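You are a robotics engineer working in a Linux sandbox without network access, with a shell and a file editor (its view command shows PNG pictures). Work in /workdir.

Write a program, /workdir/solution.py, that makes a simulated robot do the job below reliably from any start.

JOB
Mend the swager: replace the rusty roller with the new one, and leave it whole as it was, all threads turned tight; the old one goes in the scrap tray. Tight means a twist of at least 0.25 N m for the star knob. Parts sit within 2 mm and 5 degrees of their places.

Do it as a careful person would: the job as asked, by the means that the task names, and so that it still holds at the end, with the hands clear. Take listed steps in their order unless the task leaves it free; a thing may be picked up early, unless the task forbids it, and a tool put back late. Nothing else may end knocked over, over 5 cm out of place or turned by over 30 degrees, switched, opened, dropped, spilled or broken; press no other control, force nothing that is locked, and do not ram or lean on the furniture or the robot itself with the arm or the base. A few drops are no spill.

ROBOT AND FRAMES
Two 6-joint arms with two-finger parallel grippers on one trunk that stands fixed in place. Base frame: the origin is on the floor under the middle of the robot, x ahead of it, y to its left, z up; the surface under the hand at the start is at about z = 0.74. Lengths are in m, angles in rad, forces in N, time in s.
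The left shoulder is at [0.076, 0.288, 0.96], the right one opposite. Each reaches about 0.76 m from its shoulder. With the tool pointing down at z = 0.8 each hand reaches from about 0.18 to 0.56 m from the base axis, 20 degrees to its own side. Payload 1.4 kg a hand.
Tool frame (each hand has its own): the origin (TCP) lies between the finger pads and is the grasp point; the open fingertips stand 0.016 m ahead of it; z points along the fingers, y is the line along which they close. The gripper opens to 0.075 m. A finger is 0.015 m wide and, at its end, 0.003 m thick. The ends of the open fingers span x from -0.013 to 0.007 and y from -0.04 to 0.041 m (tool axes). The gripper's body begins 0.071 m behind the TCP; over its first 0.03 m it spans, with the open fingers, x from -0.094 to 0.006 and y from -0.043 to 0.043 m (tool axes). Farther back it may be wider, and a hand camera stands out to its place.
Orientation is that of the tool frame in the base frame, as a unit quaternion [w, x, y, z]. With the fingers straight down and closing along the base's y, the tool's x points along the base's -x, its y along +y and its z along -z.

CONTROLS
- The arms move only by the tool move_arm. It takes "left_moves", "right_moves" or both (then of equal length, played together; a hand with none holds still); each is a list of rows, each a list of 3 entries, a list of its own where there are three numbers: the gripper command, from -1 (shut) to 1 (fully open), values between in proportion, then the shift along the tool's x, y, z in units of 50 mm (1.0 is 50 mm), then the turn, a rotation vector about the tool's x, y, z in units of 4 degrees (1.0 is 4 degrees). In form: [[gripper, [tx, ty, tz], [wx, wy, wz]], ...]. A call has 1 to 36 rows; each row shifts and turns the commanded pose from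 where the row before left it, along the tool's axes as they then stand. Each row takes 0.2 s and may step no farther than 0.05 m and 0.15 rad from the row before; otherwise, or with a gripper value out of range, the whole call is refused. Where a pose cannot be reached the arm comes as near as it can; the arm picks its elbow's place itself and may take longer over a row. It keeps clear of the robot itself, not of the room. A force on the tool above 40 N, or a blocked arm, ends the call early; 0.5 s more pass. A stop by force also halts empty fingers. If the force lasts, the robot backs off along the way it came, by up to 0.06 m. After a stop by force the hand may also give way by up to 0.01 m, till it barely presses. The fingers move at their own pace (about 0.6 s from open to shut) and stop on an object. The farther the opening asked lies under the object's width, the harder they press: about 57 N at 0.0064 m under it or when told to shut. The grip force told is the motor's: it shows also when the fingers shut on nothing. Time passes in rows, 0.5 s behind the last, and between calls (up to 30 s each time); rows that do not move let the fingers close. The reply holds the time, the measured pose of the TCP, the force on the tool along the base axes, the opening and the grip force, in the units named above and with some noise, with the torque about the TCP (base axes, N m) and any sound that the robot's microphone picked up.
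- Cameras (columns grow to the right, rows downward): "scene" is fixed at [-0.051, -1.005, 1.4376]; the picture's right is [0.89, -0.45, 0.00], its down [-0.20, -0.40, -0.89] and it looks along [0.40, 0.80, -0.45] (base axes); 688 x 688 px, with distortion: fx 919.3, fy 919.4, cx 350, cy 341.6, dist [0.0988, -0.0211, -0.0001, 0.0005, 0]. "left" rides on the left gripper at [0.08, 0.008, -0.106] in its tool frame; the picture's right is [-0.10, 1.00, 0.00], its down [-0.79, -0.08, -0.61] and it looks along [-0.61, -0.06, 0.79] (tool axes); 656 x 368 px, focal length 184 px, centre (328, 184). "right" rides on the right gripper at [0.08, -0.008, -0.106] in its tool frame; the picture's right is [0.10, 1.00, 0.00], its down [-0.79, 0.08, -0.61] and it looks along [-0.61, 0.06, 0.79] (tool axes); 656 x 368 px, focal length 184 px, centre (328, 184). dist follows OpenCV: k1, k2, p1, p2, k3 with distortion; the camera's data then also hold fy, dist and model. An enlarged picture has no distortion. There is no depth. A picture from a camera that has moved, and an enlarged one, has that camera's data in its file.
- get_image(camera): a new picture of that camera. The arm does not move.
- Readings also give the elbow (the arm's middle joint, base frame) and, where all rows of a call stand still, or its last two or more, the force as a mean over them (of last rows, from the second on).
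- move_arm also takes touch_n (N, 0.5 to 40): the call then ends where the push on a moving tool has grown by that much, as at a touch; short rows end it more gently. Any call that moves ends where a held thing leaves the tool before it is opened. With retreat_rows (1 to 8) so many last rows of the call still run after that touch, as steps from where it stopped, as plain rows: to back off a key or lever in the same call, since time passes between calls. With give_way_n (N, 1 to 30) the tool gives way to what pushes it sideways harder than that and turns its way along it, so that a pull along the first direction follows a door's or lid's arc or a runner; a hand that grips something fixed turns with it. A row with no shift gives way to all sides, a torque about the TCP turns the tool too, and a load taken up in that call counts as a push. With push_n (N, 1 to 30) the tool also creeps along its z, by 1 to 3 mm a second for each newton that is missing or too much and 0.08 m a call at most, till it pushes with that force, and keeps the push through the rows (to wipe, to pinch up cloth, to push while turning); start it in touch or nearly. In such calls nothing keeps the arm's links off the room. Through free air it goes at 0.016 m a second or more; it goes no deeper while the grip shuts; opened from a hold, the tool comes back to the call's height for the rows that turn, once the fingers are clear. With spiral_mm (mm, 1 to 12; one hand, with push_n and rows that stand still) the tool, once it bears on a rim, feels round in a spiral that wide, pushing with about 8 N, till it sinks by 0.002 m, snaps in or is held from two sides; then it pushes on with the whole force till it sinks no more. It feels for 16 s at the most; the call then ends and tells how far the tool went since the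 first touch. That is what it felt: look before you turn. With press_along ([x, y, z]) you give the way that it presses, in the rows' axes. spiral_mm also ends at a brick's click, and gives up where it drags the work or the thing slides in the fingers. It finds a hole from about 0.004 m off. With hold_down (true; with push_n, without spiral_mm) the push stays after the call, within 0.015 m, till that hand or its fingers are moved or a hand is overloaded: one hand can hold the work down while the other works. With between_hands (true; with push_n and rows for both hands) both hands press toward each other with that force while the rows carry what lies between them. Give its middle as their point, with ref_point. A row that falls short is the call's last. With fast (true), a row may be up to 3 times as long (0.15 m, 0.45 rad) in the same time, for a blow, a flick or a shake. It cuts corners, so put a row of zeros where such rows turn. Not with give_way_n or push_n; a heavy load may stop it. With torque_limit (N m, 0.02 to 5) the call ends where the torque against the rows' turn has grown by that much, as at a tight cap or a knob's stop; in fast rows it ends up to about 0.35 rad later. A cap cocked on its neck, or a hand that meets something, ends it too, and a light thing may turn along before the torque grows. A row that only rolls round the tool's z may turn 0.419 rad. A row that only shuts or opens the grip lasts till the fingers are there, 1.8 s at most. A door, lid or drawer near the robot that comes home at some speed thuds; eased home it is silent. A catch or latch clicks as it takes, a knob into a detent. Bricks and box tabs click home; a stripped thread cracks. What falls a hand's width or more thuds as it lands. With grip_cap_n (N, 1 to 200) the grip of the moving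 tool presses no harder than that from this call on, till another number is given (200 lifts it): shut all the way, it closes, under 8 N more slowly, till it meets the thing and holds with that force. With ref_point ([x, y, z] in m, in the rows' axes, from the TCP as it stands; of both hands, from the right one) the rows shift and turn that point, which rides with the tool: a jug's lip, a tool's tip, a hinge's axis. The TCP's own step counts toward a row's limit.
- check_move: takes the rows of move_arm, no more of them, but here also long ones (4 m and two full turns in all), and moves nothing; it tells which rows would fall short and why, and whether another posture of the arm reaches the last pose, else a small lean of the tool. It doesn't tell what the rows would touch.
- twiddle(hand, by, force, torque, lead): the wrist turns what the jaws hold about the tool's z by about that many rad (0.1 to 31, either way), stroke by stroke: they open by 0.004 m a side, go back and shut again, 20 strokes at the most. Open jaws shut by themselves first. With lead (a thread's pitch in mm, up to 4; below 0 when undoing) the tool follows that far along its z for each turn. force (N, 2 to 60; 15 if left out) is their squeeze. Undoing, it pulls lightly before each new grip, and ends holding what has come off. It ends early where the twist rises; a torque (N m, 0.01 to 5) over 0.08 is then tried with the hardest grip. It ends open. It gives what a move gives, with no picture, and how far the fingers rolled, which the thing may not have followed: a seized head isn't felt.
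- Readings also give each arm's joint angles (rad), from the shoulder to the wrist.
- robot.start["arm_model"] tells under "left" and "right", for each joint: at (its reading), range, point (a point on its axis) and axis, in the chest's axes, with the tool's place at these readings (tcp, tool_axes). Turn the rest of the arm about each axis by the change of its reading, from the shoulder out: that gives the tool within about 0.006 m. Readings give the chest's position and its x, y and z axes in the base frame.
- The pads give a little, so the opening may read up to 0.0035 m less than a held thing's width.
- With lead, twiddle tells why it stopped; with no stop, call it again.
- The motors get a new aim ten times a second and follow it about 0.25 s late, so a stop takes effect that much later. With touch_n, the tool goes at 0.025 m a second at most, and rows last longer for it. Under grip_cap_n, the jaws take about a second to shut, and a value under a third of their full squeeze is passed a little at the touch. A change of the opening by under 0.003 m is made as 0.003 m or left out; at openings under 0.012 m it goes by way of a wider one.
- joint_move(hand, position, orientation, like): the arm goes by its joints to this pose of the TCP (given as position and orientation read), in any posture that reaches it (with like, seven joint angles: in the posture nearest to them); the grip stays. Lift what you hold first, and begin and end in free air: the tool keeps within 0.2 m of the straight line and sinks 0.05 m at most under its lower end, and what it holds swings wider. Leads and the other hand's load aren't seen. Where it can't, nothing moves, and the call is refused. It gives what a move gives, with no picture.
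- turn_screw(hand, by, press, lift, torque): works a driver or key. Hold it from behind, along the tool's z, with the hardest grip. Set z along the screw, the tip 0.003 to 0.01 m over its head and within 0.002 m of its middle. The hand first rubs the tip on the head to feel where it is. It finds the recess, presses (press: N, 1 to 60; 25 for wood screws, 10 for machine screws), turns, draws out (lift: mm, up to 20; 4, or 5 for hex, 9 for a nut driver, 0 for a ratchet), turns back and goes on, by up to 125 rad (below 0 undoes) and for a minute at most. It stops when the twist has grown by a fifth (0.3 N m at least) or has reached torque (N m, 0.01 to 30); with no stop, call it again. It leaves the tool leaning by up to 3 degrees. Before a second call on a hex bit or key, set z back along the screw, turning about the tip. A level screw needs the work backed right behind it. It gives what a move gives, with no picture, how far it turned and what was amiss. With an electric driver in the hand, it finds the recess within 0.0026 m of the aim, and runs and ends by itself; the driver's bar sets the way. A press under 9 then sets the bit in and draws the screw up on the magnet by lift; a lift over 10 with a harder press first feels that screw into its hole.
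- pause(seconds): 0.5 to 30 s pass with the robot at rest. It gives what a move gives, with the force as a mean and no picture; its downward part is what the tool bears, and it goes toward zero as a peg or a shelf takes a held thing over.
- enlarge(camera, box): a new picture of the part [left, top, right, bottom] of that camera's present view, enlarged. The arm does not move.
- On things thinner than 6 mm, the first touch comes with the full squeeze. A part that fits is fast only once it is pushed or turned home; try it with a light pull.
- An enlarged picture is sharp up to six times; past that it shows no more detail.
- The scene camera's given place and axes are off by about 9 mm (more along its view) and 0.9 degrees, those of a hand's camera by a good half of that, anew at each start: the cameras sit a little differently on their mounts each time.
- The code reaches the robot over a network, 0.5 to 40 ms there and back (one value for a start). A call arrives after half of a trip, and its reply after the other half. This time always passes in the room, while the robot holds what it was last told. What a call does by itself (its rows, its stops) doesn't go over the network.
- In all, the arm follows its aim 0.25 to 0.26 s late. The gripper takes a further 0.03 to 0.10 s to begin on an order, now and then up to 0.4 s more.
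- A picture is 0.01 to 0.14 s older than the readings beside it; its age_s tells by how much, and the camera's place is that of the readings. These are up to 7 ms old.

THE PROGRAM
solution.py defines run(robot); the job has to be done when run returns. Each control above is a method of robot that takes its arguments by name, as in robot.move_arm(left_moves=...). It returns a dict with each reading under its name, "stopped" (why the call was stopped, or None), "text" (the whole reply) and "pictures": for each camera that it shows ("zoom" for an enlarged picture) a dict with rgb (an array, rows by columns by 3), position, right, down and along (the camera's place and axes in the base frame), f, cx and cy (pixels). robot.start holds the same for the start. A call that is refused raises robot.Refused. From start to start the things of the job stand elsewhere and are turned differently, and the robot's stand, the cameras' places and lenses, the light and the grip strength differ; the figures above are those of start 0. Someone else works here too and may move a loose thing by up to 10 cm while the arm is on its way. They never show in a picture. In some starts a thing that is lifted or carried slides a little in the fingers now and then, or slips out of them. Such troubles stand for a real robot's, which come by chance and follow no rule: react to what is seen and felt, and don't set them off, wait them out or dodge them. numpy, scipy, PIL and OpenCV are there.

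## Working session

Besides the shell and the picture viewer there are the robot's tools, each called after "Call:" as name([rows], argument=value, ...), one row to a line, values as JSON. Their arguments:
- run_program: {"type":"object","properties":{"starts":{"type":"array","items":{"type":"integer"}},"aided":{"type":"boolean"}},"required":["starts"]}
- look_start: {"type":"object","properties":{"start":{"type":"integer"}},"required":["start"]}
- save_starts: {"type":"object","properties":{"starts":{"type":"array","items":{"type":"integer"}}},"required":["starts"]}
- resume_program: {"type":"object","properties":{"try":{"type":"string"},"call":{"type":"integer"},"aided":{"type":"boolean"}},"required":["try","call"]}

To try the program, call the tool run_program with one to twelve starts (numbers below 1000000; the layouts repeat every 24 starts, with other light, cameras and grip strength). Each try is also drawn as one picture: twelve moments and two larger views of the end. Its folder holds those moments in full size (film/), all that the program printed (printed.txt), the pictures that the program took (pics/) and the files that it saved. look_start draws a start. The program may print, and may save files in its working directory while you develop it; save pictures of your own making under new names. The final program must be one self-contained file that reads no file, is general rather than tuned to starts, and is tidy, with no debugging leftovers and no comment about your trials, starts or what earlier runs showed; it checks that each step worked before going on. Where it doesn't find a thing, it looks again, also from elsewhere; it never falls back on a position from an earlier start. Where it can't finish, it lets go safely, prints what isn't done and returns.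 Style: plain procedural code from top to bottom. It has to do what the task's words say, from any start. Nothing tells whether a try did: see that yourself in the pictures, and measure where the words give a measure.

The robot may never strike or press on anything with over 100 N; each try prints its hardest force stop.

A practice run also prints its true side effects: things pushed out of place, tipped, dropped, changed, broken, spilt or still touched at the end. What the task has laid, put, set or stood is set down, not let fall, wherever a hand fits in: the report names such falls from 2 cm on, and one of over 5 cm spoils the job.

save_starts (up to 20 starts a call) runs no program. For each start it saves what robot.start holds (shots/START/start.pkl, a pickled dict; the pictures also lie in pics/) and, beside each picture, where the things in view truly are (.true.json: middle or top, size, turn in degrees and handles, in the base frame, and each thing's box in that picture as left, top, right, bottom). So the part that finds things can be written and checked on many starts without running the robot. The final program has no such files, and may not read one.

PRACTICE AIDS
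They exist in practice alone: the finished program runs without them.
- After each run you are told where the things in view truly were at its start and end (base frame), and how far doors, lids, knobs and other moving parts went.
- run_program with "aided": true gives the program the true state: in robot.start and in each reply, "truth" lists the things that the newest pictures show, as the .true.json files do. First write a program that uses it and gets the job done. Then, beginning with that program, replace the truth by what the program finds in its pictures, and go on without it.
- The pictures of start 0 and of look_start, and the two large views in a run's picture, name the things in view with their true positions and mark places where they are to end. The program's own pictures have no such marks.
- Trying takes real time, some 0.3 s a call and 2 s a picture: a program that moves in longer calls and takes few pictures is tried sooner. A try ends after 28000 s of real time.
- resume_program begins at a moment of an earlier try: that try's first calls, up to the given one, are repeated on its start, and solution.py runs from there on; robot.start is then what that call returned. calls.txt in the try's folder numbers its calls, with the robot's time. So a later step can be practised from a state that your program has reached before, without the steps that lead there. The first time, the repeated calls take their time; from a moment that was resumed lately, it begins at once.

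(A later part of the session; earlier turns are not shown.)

```bash
cd /workdir; cat src/10_head.py src/20_shapes.py src/30_arm.py
```

```text
"""Mend the swager: strip it down to the rusty roller, swap the roller, build it up again.

The hand cameras measure everything by fitting the outlines of known shapes to their pictures.
All places are kept in the swager's frame: origin on the bench under the middle post, x away
from the robot, y to the left, z up. Poses are 4 x 4 matrices; lengths are in metres, except
in the descriptions of shapes, which are in millimetres.
"""
import cv2
import numpy as np
from scipy.spatial import ConvexHull

BENCH_HEIGHT = 0.74
POST_SPACING = 0.078
JOINTS = [0, 1, 3, 4, 5, 6]
FULL_OPENING = 0.075
FINGERTIP = np.array([-0.001, 0.0, 0.016])

arms = {}
things = {}
mounted = {}


class Trouble(Exception):
    """A step that did not work."""


class Astray(Trouble):
    """A thing, named by the first argument, is not where it was thought to be."""


# ---------------------------------------------------------------- poses

def turn(vector):
    return cv2.Rodrigues(np.array(vector, float))[0]


def pose(place=(0, 0, 0), axes=np.eye(3)):
    result = np.eye(4)
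    result[:3, :3], result[:3, 3] = axes, place
    return result


def twist(six):
    return pose(six[:3], turn(six[3:]))


def yawed(place, yaw):
    return pose(place, turn([0, 0, yaw]))


def inverse(a):
    return pose(-a[:3, :3].T @ a[:3, 3], a[:3, :3].T)


def apply(a, points):
    return np.asarray(points) @ a[:3, :3].T + a[:3, 3]


def gap(a, b):
    """The shift and the rotation vector that lead from pose a to pose b."""
    return np.r_[b[:3, 3] - a[:3, 3], cv2.Rodrigues(b[:3, :3] @ a[:3, :3].T)[0].ravel()]


def moved(a, six):
    return pose(a[:3, 3] + six[:3], turn(six[3:]) @ a[:3, :3])


def raised(a, height):
    return pose(a[:3, 3] + [0, 0, height], a[:3, :3])


def heading(vector):
    return np.arctan2(vector[1], vector[0])


def wrapped(angle, period=2 * np.pi):
    return (angle + period / 2) % period - period / 2


def squared_up(axes):
    u, _, v = np.linalg.svd(axes)
    return u @ v


# ---------------------------------------------------------------- shapes

# Ranges of log(red / green), log(green / blue) and brightness, all relative to the bare bench.
COLOURS = {
    "bench": [(-0.07, 0.06), (-0.08, 0.06), (0.5, 1.5)],
    "steel": [(-0.15, 0.15), (-0.2, 0.2), (0.5, 9.0)],
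    "white": [(-0.04, 0.14), (-0.04, 0.18), (0.55, 9.0)],
    "bright white": [(0.02, 0.12), (0.02, 0.14), (1.3, 9.0)],
    "dark": [(-0.3, 0.25), (-0.3, 0.3), (-1.0, 0.72)],
    "black": [(-0.3, 0.25), (-0.3, 0.3), (0.0, 0.45)],
    "blue": [(-0.9, -0.1), (-0.8, -0.14), (0.24, 9.0)],
    "yellow": [(-0.05, 0.45), (0.4, 4.0), (0.25, 9.0)],
    "orange": [(0.4, 1.1), (0.35, 4.0), (0.2, 9.0)],
    "rust": [(0.18, 0.65), (0.03, 0.4), (0.18, 9.0)],
    "red": [(0.18, 3.0), (-0.25, 0.25), (0.2, 9.0)],
    "deep red": [(0.6, 3.0), (-0.25, 0.3), (0.2, 9.0)],
}
HUES = list(COLOURS)
RANGES = np.array(list(COLOURS.values()), np.float32)


def solid(corners, colour):
    """The convex hull of some corners, with what is needed to draw its outline."""
    corners = np.array(corners, float) / 1000
    hull = ConvexHull(corners)
    face, k = np.divmod(np.arange(hull.simplices.size), 3)
    other = hull.neighbors[face, k]
    bend = (hull.equations[face, :3] * hull.equations[other, :3]).sum(1)
    keep = (face < other) & (bend < 0.99999)
    face, k, other = face[keep], k[keep], other[keep]
    middle = corners.mean(0)
    return {"corners": corners, "colour": HUES.index(colour), "middle": middle,
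            "radius": np.linalg.norm(corners - middle, axis=1).max(),
            "edges": np.c_[hull.simplices[face, (k + 1) % 3], hull.simplices[face, (k + 2) % 3]],
            "sides": hull.equations[np.c_[face, other]],
            "planes": np.unique(hull.equations.round(7), axis=0)}


def lathe(profile, y=0):
    angles = np.arange(48) * np.pi / 24
    return [(r * np.cos(a), y + r * np.sin(a), z) for r, z in profile for a in angles]


def drum(radius, low, high, bevel=0.0, y=0):
    return lathe([(radius - bevel, low), (radius, low + bevel),
                  (radius, high - bevel), (radius - bevel, high)], y)


def mirrored(corners):
    return [(i * x, j * y, z) for x, y, z in corners for i in (1, -1) for j in (1, -1)]


def box(xs, ys, zs):
    return [(x, y, z) for x in xs for y in ys for z in zs]


def roller_shape(colour):
    return [solid(drum(25.95, 0, 24, 1.0), colour), solid(drum(13.5, -0.05, 24.05), "steel")]


def knob_shape():
    lobes = np.array(mirrored([(x, y - bevel, z) for z, bevel in ((14.5, 0), (25.5, 0), (28.5, 2.7))
                               for x, y in ((0.3, 23.8), (2.5, 23.4), (9.7, 16.8))]))
    return [solid(lobes @ turn([0, 0, np.pi / 2 + k * np.pi / 3]).T, "red") for k in range(3)] + [
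        solid(drum(11.8, 0, 14.5), "steel")]


def finger_shape(sign):
    tip = box((3.5, -6.6), (0, 1.8), [16]) + box([6.3], (0, 1.8), [12.8])
    knee = box([6.3], (0, 6.3), [-13.4]) + box([-18], (0, 5), [4])
    root = [(6.3, 2.5, -42), (6.6, 17.8, -42), (-58.5, 2.5, -42), (-58.5, 12, -42)]
    heel = box((6.5, -85), (3, 22), [-70])
    return [solid(np.array(corners) * [1, sign, 1], "black")
            for corners in (tip + knee, knee + root, root + heel)]


def base_shape():
    plate = mirrored([(55.7, 40.3, 9.5), (29.7, 111.8, 9.5), (55.7, 40.3, 28.6), (29.7, 111.8, 28.6),
                      (54.5, 40.1, 8.3), (28.8, 110.6, 8.3), (54.5, 40.1, 29.8), (28.8, 110.6, 29.8)])
    shape = [solid(plate, "blue"), solid(box((-56.8, -50), (-32, 32), (12, 27.3)), "white"),
             solid(mirrored([(29, 137, 0), (29, 137, 6)]), "steel"),
             solid(drum(10, 30, 97), "steel"), solid(drum(4.9, 90, 122), "steel")]
    return shape + [solid(lathe([(6, 30), (6, 107), (3.8, 112)], y), "steel") for y in (78, -78)]


def tray_shape():
    rim = np.array(mirrored([(x - inset, y - inset, z) for x, y in ((85, 62), (82.7, 67.7), (77, 70))
                             for z, inset in ((0, 3), (3, 0), (25, 0))]))
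    walls = [rim[sign * rim[:, axis] > edge] for axis, edge in ((0, 79), (1, 64)) for sign in (1, -1)]
    floor = box((-80, 80), (-65, 65), (0, 4))
    return [solid(corners, "deep red") for corners in [floor] + walls]


SHAPES = {
    "base": base_shape(),
    "black roller": roller_shape("black"),
    "rusty roller": roller_shape("rust"),
    "new roller": roller_shape("yellow"),
    "disc": [solid(drum(50.4, 0.5, 25.5), "white"), solid(drum(55.9, 25.4, 28.6), "white"),
             solid(drum(20, 28, 43), "white")],
    "spacer": [solid(drum(15.9, 0, 14, 0.4), "dark")],
    "collar": [solid(drum(11.85, 0, 33), "orange")],
    "far collar": [solid(drum(11.85, 0, 33), "orange")],
    "bar": [solid(mirrored([(95.95, 15.9, 0.2), (95.95, 15.9, 9.9)]), "yellow")],
    "knob": knob_shape(),
    "tray": tray_shape(),
    "finger+": finger_shape(1),
    "finger-": finger_shape(-1),
    "palm": [solid(box((10, -94), (-55, 55), (-68, -100)), "steel")],
}
GRIPPER = ("finger+", "finger-", "palm")


def part(grip, width, entry, weight, period=0.0):
    return {"grip": np.array(grip) / 1000, "width": width / 1000, "entry": entry / 1000,
            "weight": weight, "period": period}


# For each part: where the fingertips go and how wide it is there, the height of the post that it
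# slides onto, its weight in N, and the turn that maps it onto itself (none for round parts).
PARTS = {
    "knob": part((0, 0, 12), 41, 122, 0.8, np.pi / 3),
    "bar": part((-14, 0, 3), 31.8, 122, 2.2, np.pi),
    "collar": part((0, 0, 14), 23.7, 112, 1.0),
    "spacer": part((0, 0, 5), 31.6, 122, 0.5),
    "disc": part((0, 0, 32.5), 40, 122, 3.0),
    "rusty roller": part((0, 0, 7), 52, 112, 4.0),
    "new roller": part((0, 0, 7), 52, 112, 4.0),
}

# ---------------------------------------------------------------- the arms

# An arm's errors: the pose of the robot's base (6), joint offsets (6), each joint's give under
# the hand's weight (6), and a remainder (6) that holds only near the posture last seen.
ERROR_SPREAD = np.array([0.05, 0.05, 0.004, 0.002, 0.002, 0.05] + [0.035] * 6
                        + [0.001, 0.04, 0.04, 0.1, 0.1, 0.001] + [0.001] * 3 + [0.003] * 3)
JOINT_STIFFNESS = np.array([70, 70, 70, 12, 12, 12])


def camera_pose(picture):
    return pose(picture["position"], squared_up(np.c_[picture["right"], picture["down"], picture["along"]]))


def read_pose(reply, side):
    w, *v = reply[side + "_orientation"]
    axes = turn(np.array(v) / np.linalg.norm(v) * 2 * np.arctan2(np.linalg.norm(v), w))
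    return pose(reply[side + "_position"], axes)


def new_arm(robot, side):
    model, chest = robot.start["arm_model"][side], np.array(robot.start["chest position"])
    axes = np.array(model["axis"])[JOINTS]
    picture = robot.start["pictures"][side]
    mount = inverse(read_pose(robot.start, side)) @ camera_pose(picture)
    arm = {"robot": robot, "side": side, "sign": 1 if side == "left" else -1,
           "zero": np.array(model["at"])[JOINTS], "range": np.array(model["range"])[JOINTS],
           "points": np.array(model["point"])[JOINTS] + chest,
           "axes": axes / np.linalg.norm(axes, axis=1)[:, None],
           "tool": pose(model["tcp"] + chest, squared_up(np.array(model["tool_axes"]).T)),
           "lens": {"f": picture["f"], "centre": np.array([picture["cx"], picture["cy"]]),
                    "size": np.array(picture["rgb"].shape[1::-1])},
           "mount": mount,
           "errors": np.zeros(24), "doubt": np.diag(ERROR_SPREAD ** 2), "seen at": None,
           "opening": FULL_OPENING, "held": None, "grasp": None, "lead": np.zeros(6)}
    arm["errors"][2] = -BENCH_HEIGHT
    take_readings(arm, robot.start)
    arm["aim"] = arm["joints"]
    return arm


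def chain(arm, joints):
    """The tool's pose in the robot's frame at these joint angles, and its Jacobian."""
    rotation, shift, points, axes = np.eye(3), np.zeros(3), [], []
    for point, axis, angle in zip(arm["points"], arm["axes"], joints - arm["zero"]):
        points.append(rotation @ point + shift)
        axes.append(rotation @ axis)
        rotation = rotation @ turn(axis * angle)
        shift = points[-1] - rotation @ point
    tool = pose(shift, rotation) @ arm["tool"]
    return tool, np.hstack([np.cross(axes, tool[:3, 3] - points), axes]).T


def weight_levers(arm, joints):
    tool, jacobian = chain(arm, joints)
    return jacobian[2] + np.cross(jacobian[3:].T, tool[:3, :3] @ [-0.04, 0, -0.1])[:, 2]


def robot_frame(arm):
    return twist(arm["errors"][:6])


def true_chain(arm, joints):
    """The tool's true pose in the swager's frame at these joint readings, and its Jacobian."""
    errors, base = arm["errors"], robot_frame(arm)
    tool, jacobian = chain(arm, joints + errors[6:12] + errors[12:18] * weight_levers(arm, joints))
    return moved(base @ tool, errors[18:]), np.kron(np.eye(2), base[:3, :3]) @ jacobian


def joints_for(arm, target, seed, model=true_chain, steps=20):
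    """The joint readings at which the tool has this pose; None if there are none."""
    joints = np.array(seed, float)
    for _ in range(steps):
        tool, jacobian = model(arm, joints)
        miss = gap(tool, target)
        if np.abs(miss).max() < 2e-5:
            return joints
        step = np.linalg.solve(jacobian.T @ jacobian + 1e-6 * np.eye(6), jacobian.T @ miss)
        joints = np.clip(joints + step / max(1, np.abs(step).max() / 0.4), *arm["range"].T)
    return None


def take_readings(arm, reply):
    side = arm["side"]
    joints = np.array(reply[side + "_joint angles"])[JOINTS]
    finer = joints_for(arm, read_pose(reply, side), joints, chain)
    arm["joints"] = joints if finer is None else finer
    arm["width"] = reply[side + "_width"]
    arm["force"] = np.array(reply[side + "_ft_force"])
    arm["torque"] = np.array(reply[side + "_ft_torque"])


def tool_pose(arm):
    return true_chain(arm, arm["joints"])[0]


def learn_errors(arm, tool, weight):
    """Kalman update of the arm's errors from a measured tool pose with this information matrix."""
    joints = arm["joints"]
    if arm["seen at"] is not None:
        kept = np.exp(-0.01 - np.linalg.norm(joints - arm["seen at"]) / 0.6)
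        fade = np.r_[np.ones(18), np.full(6, kept)]
        arm["errors"] = arm["errors"] * fade
        arm["doubt"] = arm["doubt"] * np.outer(fade, fade) + np.diag((1 - fade ** 2) * ERROR_SPREAD ** 2)
    before, firmness = arm["errors"].copy(), np.linalg.inv(arm["doubt"])
    for _ in range(4):
        expected, jacobian = true_chain(arm, joints)
        by_base = np.eye(6)
        by_base[:3, 3:] = np.cross(np.eye(3), expected[:3, 3] - arm["errors"][:3]).T
        slope = np.hstack([by_base, jacobian, jacobian * weight_levers(arm, joints), np.eye(6)])
        total = firmness + slope.T @ weight @ slope
        pull = slope.T @ weight @ gap(expected, tool) + firmness @ (before - arm["errors"])
        arm["errors"] = arm["errors"] + np.linalg.solve(total, pull)
    arm["doubt"], arm["seen at"] = np.linalg.inv(total), joints


def hand_pose(tip, yaw, tilt):
    """The tool's pose with the fingertips at tip, leaning forward by tilt along the heading yaw."""
    axes = turn([0, 0, yaw]) @ turn([0, -tilt, 0]) @ np.diag([-1.0, 1.0, -1.0])
    return pose(tip - axes @ FINGERTIP, axes)


def hand_angles(tool):
    """The fingertips' place, the yaw and the tilt of a tool pose."""
    return apply(tool, FINGERTIP), heading(tool[:3, 1]) - np.pi / 2, np.arctan2(-tool[2, 0], -tool[2, 2])


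def bearing(arm, place):
    """The heading from the arm's shoulder to a place."""
    return heading(place - apply(robot_frame(arm), arm["points"][0]))


def still(arm, count=1):
    return [[2 * arm["opening"] / FULL_OPENING - 1, [0, 0, 0], [0, 0, 0]]] * count


def send(arm, rows, **options):
    """Plays rows; returns why they were stopped, if they were."""
    for first in range(0, len(rows), 36):
        reply = arm["robot"].move_arm(**{arm["side"] + "_moves": rows[first:first + 36]}, **options)
        take_readings(arm, reply)
        if reply["stopped"] or "push_n" in options:
            arm["aim"] = arm["joints"]
        if arm["held"] and arm["width"] < PARTS[arm["held"]]["width"] / 2:
            name, arm["held"] = arm["held"], None
            things[name] = tool_pose(arm) @ arm["grasp"]
            raise Astray(name, "slipped out of the fingers")
        if reply["stopped"]:
            return reply["stopped"]
    return None


def follow(arm, path, **options):
    """Leads the aim through true poses. In contact the tool stays behind its aim and presses.

    The soft joints sag under a held part, so their command leads the aim by that much.
    """
    rows, joints, lead = [], arm["aim"], arm["lead"]
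    weight = PARTS[arm["held"]]["weight"] if arm["held"] else 0
    for target in path:
        following = joints_for(arm, target, joints)
        if following is None:
            if target is path[-1]:
                raise Trouble("a pose is out of reach")
            continue
        start = joints + lead
        joints, lead = following, weight * chain(arm, following)[1][2] / JOINT_STIFFNESS
        whole = gap(chain(arm, start)[0], chain(arm, joints + lead)[0])
        count = int(max(np.linalg.norm(whole[:3]) / 0.045, np.linalg.norm(whole[3:]) / 0.145)) + 1
        tools = [chain(arm, between)[0] for between in np.linspace(start, joints + lead, count + 1)]
        for before, after in zip(tools, tools[1:]):
            step = gap(np.eye(4), inverse(before) @ after)
            rows.append([still(arm)[0][0], (step[:3] / 0.05).tolist(), (step[3:] / np.radians(4)).tolist()])
    arm["aim"], arm["lead"] = joints, lead
    return send(arm, rows + still(arm), **options)


def aimed_pose(arm):
    return true_chain(arm, arm["aim"])[0]


def line(start, end, stride):
    """Evenly spaced poses that take the fingertips along a straight line."""
    tip = pose(FINGERTIP)
    change = gap(start @ tip, end @ tip)
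    count = int(max(np.linalg.norm(change[:3]) / stride, np.linalg.norm(change[3:]) / 0.11)) + 1
    return [moved(start @ tip, change * (k + 1) / count) @ inverse(tip) for k in range(count)]


def go(arm, target, stride=0.02, **options):
    return follow(arm, line(aimed_pose(arm), target, stride), **options)


def settle(arm, target, tolerance=0.001, tries=4):
    """Corrects the soft joints' lag in free air until the tool stands at the target."""
    for attempt in range(tries):
        miss = gap(tool_pose(arm) @ pose(FINGERTIP), target @ pose(FINGERTIP))
        if np.linalg.norm(miss * [1, 1, 0.6, 0.05, 0.05, 0.05]) < tolerance:
            break
        arm["aim"] = arm["joints"]
        go(arm, moved(tool_pose(arm), gap(tool_pose(arm), target) * (1.0 if attempt < 2 else 0.7)))
    arm["aim"] = arm["joints"]


def set_fingers(arm, opening):
    arm["opening"] = float(np.clip(opening, 0, FULL_OPENING))
    send(arm, still(arm, 1))
```

```bash
cd /workdir; cat src/35_plan.py src/40_vision.py
```

```text
# ---------------------------------------------------------------- planning

CELL = 0.0025
MAP_ORIGIN = np.array([-0.7, -0.9])
MAP_SIZE = np.array([480, 720])
STAND = np.array(box((-0.3, 0.172), (-0.44, 0.44), [0.86]))
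TILTS = np.arange(0.2, 0.95, 0.1)
STROKE = 2 * np.pi / 3


def corners_of(name, place):
    return apply(place, np.vstack([piece["corners"] for piece in SHAPES[name]]))


def fill(shape, step):
    """Points all over and throughout a shape."""
    points = []
    for piece in shape:
        low, high = piece["corners"].min(0), piece["corners"].max(0)
        grid = np.array(box(*[np.linspace(a, b, int((b - a) / step) + 2) for a, b in zip(low, high)]))
        inside = (grid @ piece["planes"][:, :3].T + piece["planes"][:, 3] < 1e-6).all(1)
        points += [grid[inside], piece["corners"]]
    return np.vstack(points)


FILLED = {name: fill(shape, 0.007) for name, shape in SHAPES.items()}
HAND_BODY = fill([solid(box((12, -98), (-60, 60), (-67, -100)), "black"),
                  solid(box((0, 80), (-16, 16), (-110, -140)), "black"),
                  solid(box((72, 116), (-30, 30), (-100, -145)), "black")], 0.01)


def hand_points(opening):
    apart = np.array([0, opening / 2, 0])
    return np.vstack([FILLED["finger+"] + apart, FILLED["finger-"] - apart, HAND_BODY])


def cells(points):
    return np.clip(((points[:, :2] - MAP_ORIGIN) / CELL).astype(np.int32), 0, MAP_SIZE - 1)


def height_map(margin, without=None):
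    """The height of whatever stands at each spot of the bench or within the margin of it."""
    blocks = [apply(place, piece["corners"]) for name, place in things.items() if name != without
              for piece in SHAPES[name]]
    blocks.append(apply(robot_frame(arms["left"]), STAND))
    heights = np.zeros(MAP_SIZE[::-1], np.float32)
    for corners in sorted(blocks, key=lambda corners: corners[:, 2].max()):
        cv2.fillConvexPoly(heights, cv2.convexHull(cells(corners)), float(corners[:, 2].max()))
    width = 2 * int(margin / CELL) + 1
    return cv2.dilate(heights, cv2.getStructuringElement(cv2.MORPH_ELLIPSE, (width, width)))


def headroom(heights, points):
    """How far the lowest of these points stays above what lies under it."""
    columns, rows = cells(points).T
    return (points[:, 2] - heights[rows, columns]).min()


def strain(arm, tool):
    """How awkward a pose is for the arm: a nearly stretched elbow trembles. Infinite if out of reach."""
    target = inverse(robot_frame(arm)) @ tool
    swing = heading(target[:3, 3] - arm["points"][0])
    roll = wrapped(hand_angles(target)[1] - swing)
    seed = [-swing, 0.5, 1.4, 0.9, np.pi / 2, roll]
    joints = joints_for(arm, target, seed, chain, 8) if abs(roll) < 1.85 else None
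    if joints is None or joints[2] < 0.6 or np.abs(joints - arm["range"].T).min() < 0.1:
        return np.inf
    return 4 * max(0, 1.2 - joints[2]) ** 2 + max(0, joints[2] - 2.2) ** 2 + 0.12 * roll ** 2


def grasp_at(name, tilt):
    """A part's pose in the tool's frame when it is held with this tilt of the hand."""
    return inverse(hand_pose(PARTS[name]["grip"] + [0, 0, 0.004 * np.sin(tilt)], 0, tilt))


def opening_for(name):
    return PARTS[name]["width"] + 0.016


def headings(name, place):
    """The headings from which a part at this place looks the same."""
    period = PARTS[name]["period"] or np.pi / 12
    return wrapped(heading(place[:, 0]) + np.arange(0, 2 * np.pi - 0.01, period))


def on_post(place):
    x, y, z = place[:3, 3]
    return z > 0.03 and abs(y) < 0.1 and np.hypot(x, wrapped(y, POST_SPACING)) < 0.005


def clear_height(name, place):
    """How far a part has to rise from a place to come free."""
    return max(PARTS[name]["entry"] - place[2, 3], 0) + 0.01 if on_post(place) else 0.02


def best_pose(arm, name, grasp, place, maps):
    """The cost and the tool pose of the easiest way to hold a part at a place with this grasp."""
    points, best = hand_points(opening_for(name)), (np.inf, None)
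    for yaw in headings(name, place):
        tool = yawed(place[:3, 3], yaw) @ inverse(grasp)
        if abs(wrapped(yaw - bearing(arm, place[:3, 3]))) > 1.8:
            continue
        hand = np.maximum(apply(tool, points), [-1, -1, 0])
        touching = [headroom(heights, hand) < -0.001 for heights in maps]
        if not touching[0]:
            cost = 0.5 * touching[1] + 0.25 * touching[2] + strain(arm, raised(tool, clear_height(name, place)))
            if cost < best[0] and strain(arm, tool) < np.inf:
                best = cost, tool
    if name == "knob" and on_post(place):
        ends = [yawed([0, 0, 0.125], bearing(arm, np.zeros(3)) + way * STROKE / 2) for way in (1, -1)]
        return best[0] + sum(strain(arm, end @ inverse(grasp)) for end in ends), best[1]
    return best


def maps_for(name):
    return [height_map(margin, name) for margin in (0.003, 0.008, 0.016)]


def plan(name, source, goal=None):
    """The cost, arm and tool pose of the easiest way to take a part so that it can go to a goal."""
    maps, best = maps_for(name), (np.inf, None, None)
    for tilt in sorted(TILTS, key=lambda tilt: abs(tilt - 0.4)):
        for side in arms:
            grasp, cost = grasp_at(name, tilt), 3 * (tilt - 0.35) ** 2 + 0.3 * (side == "right")
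            if cost < best[0]:
                taking, tool = best_pose(arms[side], name, grasp, source, maps)
                cost += taking
            if cost < best[0] and goal is not None:
                cost += best_pose(arms[side], name, grasp, goal, maps)[0]
            if cost < best[0]:
                best = cost, arms[side], tool
    return best


def parking_places(arm, name, goal):
    """Free places on the bench in front of the leaflet.

    The rollers only change hands and go near their goal; other parts leave that room free.
    """
    free = cv2.distanceTransform((height_map(0, name) == 0).astype(np.uint8), cv2.DIST_L2, 5) * CELL
    rated = []
    for spot in np.array(box(np.arange(-0.2, 0.021, 0.02), np.arange(-0.48, 0.481, 0.02), [0])):
        sideways = abs(spot[1] - robot_frame(arm)[1, 3])
        for offset in (0, -0.5, 0.5, -1, 1, -1.5, 1.5) if name == "bar" else (0,):
            place = yawed(spot, bearing(arm, spot) + offset)
            points = apply(place, FILLED[name][::3])
            columns, rows = cells(points).T
            room = free[rows, columns].min()
            if room > 0.026 and -0.225 < points[:, 0].min() and points[:, 0].max() < 0.06 and (
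                    np.abs(points[:, 1]).max() < 0.5 and sideways < 0.47):
                rating = np.linalg.norm(spot - goal[:3, 3]) if "roller" in name else -sideways
                rated.append((rating + 3 * max(0, 0.04 - room) + 0.02 * abs(offset), len(rated), place))
    return [place for _, _, place in sorted(rated)]


def parking_pose(arm, name, grasp, goal):
    """A tool pose that stands a part on the bench where it can be fetched for its goal."""
    maps, places = maps_for(name), parking_places(arm, name, goal)
    for limit in (0.25, 1.5):
        for place in places:
            cost, tool = best_pose(arm, name, grasp, place, maps)
            if cost < limit and plan(name, tool @ grasp, goal)[1]:
                return tool
    raise Trouble("there is no room on the bench for the " + name)


def travel(arm, target):
    """Takes the hand to a pose in free air, arching over whatever stands in the way."""
    start = aimed_pose(arm)
    ends = np.array([np.r_[tip, wrapped(yaw), tilt] for tip, yaw, tilt in map(hand_angles, (start, target))])
    count = int(max(np.linalg.norm(ends[1, :3] - ends[0, :3]) / 0.03, np.abs(ends[1, 3:] - ends[0, 3:]).max() / 0.12)) + 2
    path = [hand_pose(stage[:3], *stage[3:]) for stage in np.linspace(*ends, count)]
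    points = hand_points(arm["width"])
    if arm["held"]:
        points = np.vstack([points, apply(arm["grasp"], FILLED[arm["held"]])])
    heights = np.maximum(height_map(0.015), 0.03)
    lifts = np.array([max(0.012 - headroom(heights, apply(tool, points)), 0) for tool in path])
    lifts = np.minimum(np.maximum.accumulate(lifts), np.maximum.accumulate(lifts[::-1])[::-1])
    lifts = np.maximum(lifts, np.maximum(np.r_[lifts[1:], 0], np.r_[0, lifts[:-1]]))
    path = [raised(tool, lift) for tool, lift in zip(path, lifts)]
    if follow(arm, line(start, path[0], 0.02) + path[1:] + line(path[-1], target, 0.015)):
        raise Trouble("the %s hand met something on its way" % arm["side"])


# ---------------------------------------------------------------- seeing

def project(view, points):
    return points[..., :2] / points[..., 2:] * view["f"] + view["centre"]


def rays(view, pixels):
    return np.c_[(pixels - view["centre"]) / view["f"], np.ones(len(pixels))]


def solids_in(view):
    return [(name, piece, place) for name, place in view["poses"].items() for piece in SHAPES[name]]


def cast(solids, directions):
    """For each ray from the camera: the depth and the index (or -1) of the first solid it meets."""
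    depth, first = np.full(len(directions), np.inf), np.full(len(directions), -1)
    lengths = (directions ** 2).sum(1)
    for index, (_, piece, place) in enumerate(solids):
        middle = apply(place, piece["middle"])
        near = np.nonzero(middle @ middle - (directions @ middle) ** 2 / lengths < piece["radius"] ** 2)[0]
        normals = piece["planes"][:, :3] @ place[:3, :3].T
        slant = directions[near] @ normals.T + 1e-12
        crossing = (normals @ place[:3, 3] - piece["planes"][:, 3]) / slant
        enter = np.where(slant < 0, crossing, -np.inf).max(1)
        hit = (enter < np.where(slant > 0, crossing, np.inf).min(1)) & (enter > 0) & (enter < depth[near])
        depth[near[hit]], first[near[hit]] = enter[hit], index
    return depth, first


def sketch(view, step):
    """A coarse drawing of the expected view: its pixels, and the name and colour seen at each."""
    height, width = view["rgb"].shape[:2]
    pixels = np.dstack(np.meshgrid(np.arange(step // 2, width, step), np.arange(step // 2, height, step)))
    solids = solids_in(view)
    first = cast(solids, rays(view, pixels.reshape(-1, 2)))[1].reshape(pixels.shape[:2])
    return (pixels, np.array([name for name, _, _ in solids] + [""])[first],
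            np.array([piece["colour"] for _, piece, _ in solids] + [0])[first])


def on_level(view, pixels, height):
    """Where the rays through these pixels meet a level plane."""
    directions = rays(view, pixels) @ view["eye"][:3, :3].T
    reach = (height - view["eye"][2, 3]) / np.minimum(directions[:, 2], -1e-3)
    return view["eye"][:3, 3] + directions * reach[:, None]


def likeness(features, colour):
    """How well pixels fit a colour, from 0 to 1."""
    inside = np.minimum(features - RANGES[colour, :, 0], RANGES[colour, :, 1] - features)
    return np.clip(inside / 0.1 + 0.5, 0, 1).min(-1)


def balance(view):
    """Expresses the picture's colours relative to the bare bench in it."""
    smooth = cv2.GaussianBlur(view["rgb"].astype(np.float32), (0, 0), 0.8)
    pixels, names, _ = sketch(view, 8)
    samples = smooth[pixels[..., 1], pixels[..., 0]].reshape(-1, 3)
    grey = (np.ptp(samples, axis=1) < 0.25 * samples.max(1)) & (samples.max(1) > 30)
    near = np.linalg.norm(on_level(view, pixels.reshape(-1, 2), 0) - view["eye"][:3, 3], axis=1) < 0.45
    bench = grey & near & (names.ravel() == "")
    view["smooth"] = smooth / np.median(samples[bench if bench.sum() > 40 else grey], axis=0)
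    red, green, blue = cv2.split(view["smooth"] + np.float32(0.04))
    view["features"] = np.dstack([np.log(red / green), np.log(green / blue),
                                  np.maximum(red, np.maximum(green, blue))])


def expect(view, arm):
    """Fills in where the camera should see each thing."""
    tool = inverse(arm["mount"])
    view["eye"] = tool_pose(arm) @ arm["mount"]
    view["poses"] = {name: inverse(view["eye"]) @ place for name, place in things.items()}
    view["poses"].update({"finger+": tool @ pose([0, arm["width"] / 2, 0]), "palm": tool,
                          "finger-": tool @ pose([0, -arm["width"] / 2, 0])})
    if arm["held"]:
        view["poses"][arm["held"]] = tool @ arm["grasp"]


def photograph(arm, points=None, margin=12):
    """A picture from the hand's camera, enlarged to take in the given points."""
    size = arm["lens"]["size"]
    if points is None:
        picture = arm["robot"].get_image(camera=arm["side"])["pictures"][arm["side"]]
    else:
        ahead = apply(inverse(tool_pose(arm) @ arm["mount"]), points)
        ahead[:, 2] = np.maximum(ahead[:, 2], 0.02)
        pixels = project(arm["lens"], ahead)
        low, high = np.clip(pixels.min(0) - margin, 0, size), np.clip(pixels.max(0) + margin, 0, size)
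        span = size * np.clip(((high - low) / size).max(), 0.2, 0.99)
        corner = np.clip((low + high - span) / 2, 0, size - span)
        frame = [int(value) for value in np.r_[corner, corner + span]]
        picture = arm["robot"].enlarge(camera=arm["side"], box=frame)["pictures"]["zoom"]
    view = {"rgb": picture["rgb"], "f": picture["f"], "centre": np.array([picture["cx"], picture["cy"]]) - 0.5}
    expect(view, arm)
    balance(view)
    return view


def outline(view, names):
    """Points along the visible outlines of these things, with outward normals and colours."""
    solids, size, found = solids_in(view), np.array(view["rgb"].shape[1::-1]), [np.zeros((0, 6))]
    for index, (name, piece, place) in enumerate(solids):
        if name not in names or HUES[piece["colour"]] == "steel":
            continue
        facing = piece["sides"] @ inverse(place)[:, 3] > 0
        ends = apply(place, piece["corners"])[piece["edges"][facing[:, 0] != facing[:, 1]]]
        ends = ends[(ends[:, :, 2] > 0.02).all(1)]
        lengths = np.linalg.norm(project(view, ends[:, 1]) - project(view, ends[:, 0]), axis=1)
        along = np.arange(2, lengths.sum(), 4.0)
        edge = np.searchsorted(np.cumsum(lengths), along)
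        share = ((np.cumsum(lengths)[edge] - along) / lengths[edge])[:, None]
        first, second = ends[edge, 0], ends[edge, 1]
        share = share * second[:, 2:] / (share * second[:, 2:] + (1 - share) * first[:, 2:])
        across = np.cross(first, second)
        across *= -np.sign(across @ apply(place, piece["middle"]))[:, None]
        normals = across[:, :2] / np.linalg.norm(across[:, :2], axis=1)[:, None]
        found.append(np.c_[share * first + (1 - share) * second, normals, np.full(len(edge), index)])
    found = np.vstack(found)
    pixels = project(view, found[:, :3])
    found = found[((pixels > 4) & (pixels < size - 5)).all(1)]
    pixels, normals, index = project(view, found[:, :3]), found[:, 3:5], found[:, 5].astype(int)
    colours = np.array([piece["colour"] for _, piece, _ in solids] + [0])
    inner = cast(solids, rays(view, pixels - 0.4 * normals))[1]
    depth, outer = cast(solids, rays(view, pixels + 2.0 * normals))
    seen = (inner == index) & (depth > found[:, 2] - 0.004) & (colours[inner] != colours[outer])
    return {"points": found[seen, :3], "pixels": pixels[seen], "normals": normals[seen],
            "names": np.array([name for name, _, _ in solids])[index[seen]],
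            "inner": colours[inner[seen]], "outer": colours[outer[seen]]}


def find_edges(view, marks, reach):
    """For each outline point: the offset along its normal to the likeliest edge, and a rating.

    A glossy thing turns grey toward its outline, so its colour also counts a little way in.
    """
    steps = np.arange(-reach - 9, reach + 4)
    spots = (marks["pixels"][:, None] + steps[:, None] * marks["normals"][:, None]).astype(np.float32)
    profile = cv2.remap(view["smooth"], spots, None, cv2.INTER_CUBIC, borderMode=cv2.BORDER_REPLICATE)
    features = cv2.remap(view["features"], spots, None, cv2.INTER_NEAREST, borderMode=cv2.BORDER_REPLICATE)
    inner, outer = (likeness(features, marks[side][:, None]) for side in ("inner", "outer"))
    at = np.arange(2 * reach + 1) + 9
    before, here, after = (np.linalg.norm(profile[:, at + k + 1] - profile[:, at + k - 1], axis=2) for k in (-1, 0, 1))
    within = np.maximum(0.5 * (inner[:, at - 3] + inner[:, at - 2]), 0.25 * (inner[:, at - 9] + inner[:, at - 6]))
    beyond = (inner[:, at + 2] + inner[:, at + 3]) / 2
    backdrop = (outer[:, at + 2] + outer[:, at + 3]) / 2
    change = within - beyond * (1 - 0.7 * backdrop)
    rating = ((here >= before) & (here > after)) * np.clip(change, 0, 1) * (0.5 + 0.5 * backdrop)
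    rating = rating * here / (here + 0.12)
    best = (rating * np.exp(-(steps[at] / reach) ** 2)).argmax(1)
    before, here, after, rating = (values[np.arange(len(best)), best] for values in (before, here, after, rating))
    fraction = 0.5 * (before - after) / np.minimum(before - 2 * here + after, -1e-6)
    return steps[at][best] + np.clip(fraction, -0.5, 0.5), rating


def fit(view, groups, reaches=(10, 6, 4, 3, 2)):
    """Moves things in the view until their outlines lie on the picture's edges.

    Each group is (names, spread): its things move together, in the axes of the first of them,
    by about the spread (three shifts and three turns). Returns, for each name, the share of its
    outline that was found and that outline's length in points; and the information gained on
    the first group's pose.
    """
    names = {name for members, _ in groups for name in members}
    prior = 1 / np.concatenate([spread for _, spread in groups]) ** 2
    total = np.zeros(len(prior))
    for reach in reaches:
        marks = outline(view, names)
        if len(marks["points"]) < 8:
            return {name: (0.0, 0) for name in names}, np.zeros((6, 6))
        offsets, rating = find_edges(view, marks, reach)
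        points, normals = marks["points"], marks["normals"]
        push = view["f"] / points[:, 2:] * np.c_[normals, -(normals * points[:, :2]).sum(1) / points[:, 2]]
        slope = []
        for members, _ in groups:
            frame = view["poses"][members[0]]
            both = np.c_[push @ frame[:3, :3], np.cross(points - frame[:3, 3], push) @ frame[:3, :3]]
            slope.append(both * np.isin(marks["names"], members)[:, None])
        slope, step = np.hstack(slope), np.zeros(len(prior))
        for width in (0.6, 0.4, 0.25, 0.25, 0.25):
            weight = rating / (1 + ((offsets - slope @ step) / (width * reach)) ** 2)
            firmness = slope.T @ (slope * weight[:, None]) + np.diag(prior)
            step = np.linalg.solve(firmness, slope.T @ (weight * offsets) - prior * total)
        total += step
        for (members, _), six in zip(groups, step.reshape(-1, 6)):
            frame = view["poses"][members[0]]
            change = frame @ twist(six) @ inverse(frame)
            view["poses"].update({name: change @ view["poses"][name] for name in members})
    found = (rating > 0.1) & (np.abs(offsets - slope @ step) < 1.3)
    counts = {name: int((marks["names"] == name).sum()) for name in names}
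    shares = {name: (found[marks["names"] == name].sum() / max(counts[name], 1), counts[name]) for name in names}
    return shares, np.linalg.inv(np.linalg.inv(firmness)[:6, :6]) - np.diag(prior[:6])


def slide_onto(view, names, span):
    """Shifts these things across the view, by up to span pixels, to where their colours are."""
    step = 6
    pixels, seen, colours = sketch(view, step)
    features, border, match = view["features"][pixels[..., 1], pixels[..., 0]], span // step + 1, 0
    for colour in np.unique(colours[np.isin(seen, names)]):
        if HUES[colour] not in ("steel", "white"):
            wanted = np.isin(seen, names) & (colours == colour)
            picture = (likeness(features, colour) - 0.3) * (wanted | (colours != colour))
            picture = np.pad(picture, border).astype(np.float32)
            match = match + cv2.matchTemplate(picture, wanted.astype(np.float32), cv2.TM_CCORR)
    if np.ndim(match):
        shift = (np.array(np.unravel_index(match.argmax(), match.shape))[::-1] - border) * step
        depth = np.mean([apply(view["poses"][name], SHAPES[name][0]["middle"])[2] for name in names])
        change = pose(np.r_[shift * depth / view["f"], 0])
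        view["poses"].update({name: change @ view["poses"][name] for name in names})


def overall(shares):
    return sum(share * count for share, count in shares.values()) / max(sum(n for _, n in shares.values()), 1)


def spread(across, up, tip, spin):
    """A spread for fit, from millimetres and degrees."""
    return np.r_[np.array([across, across, up]) / 1000, np.radians([tip, tip, spin])] + 1e-6


def patches(view, colour, smallest, unexplained=None):
    """The pixels of each patch of a colour, the largest first."""
    mask = likeness(view["features"], HUES.index(colour)) > 0.5
    if unexplained is not None:
        mask &= unexplained
    mask = cv2.morphologyEx(mask.astype(np.uint8), cv2.MORPH_OPEN, np.ones((2, 2), np.uint8))
    _, labels, stats, _ = cv2.connectedComponentsWithStats(cv2.dilate(mask, np.ones((5, 5), np.uint8)))
    found = [np.argwhere((labels == k) & (mask > 0))[:, ::-1]
             for k in 1 + np.argsort(-stats[1:, cv2.CC_STAT_AREA])[:8]]
    return [pixels for pixels in found if len(pixels) >= smallest]


def long_axis(points):
    return heading(np.linalg.eigh(np.cov(points[:, :2].T))[1][:, 1])
```

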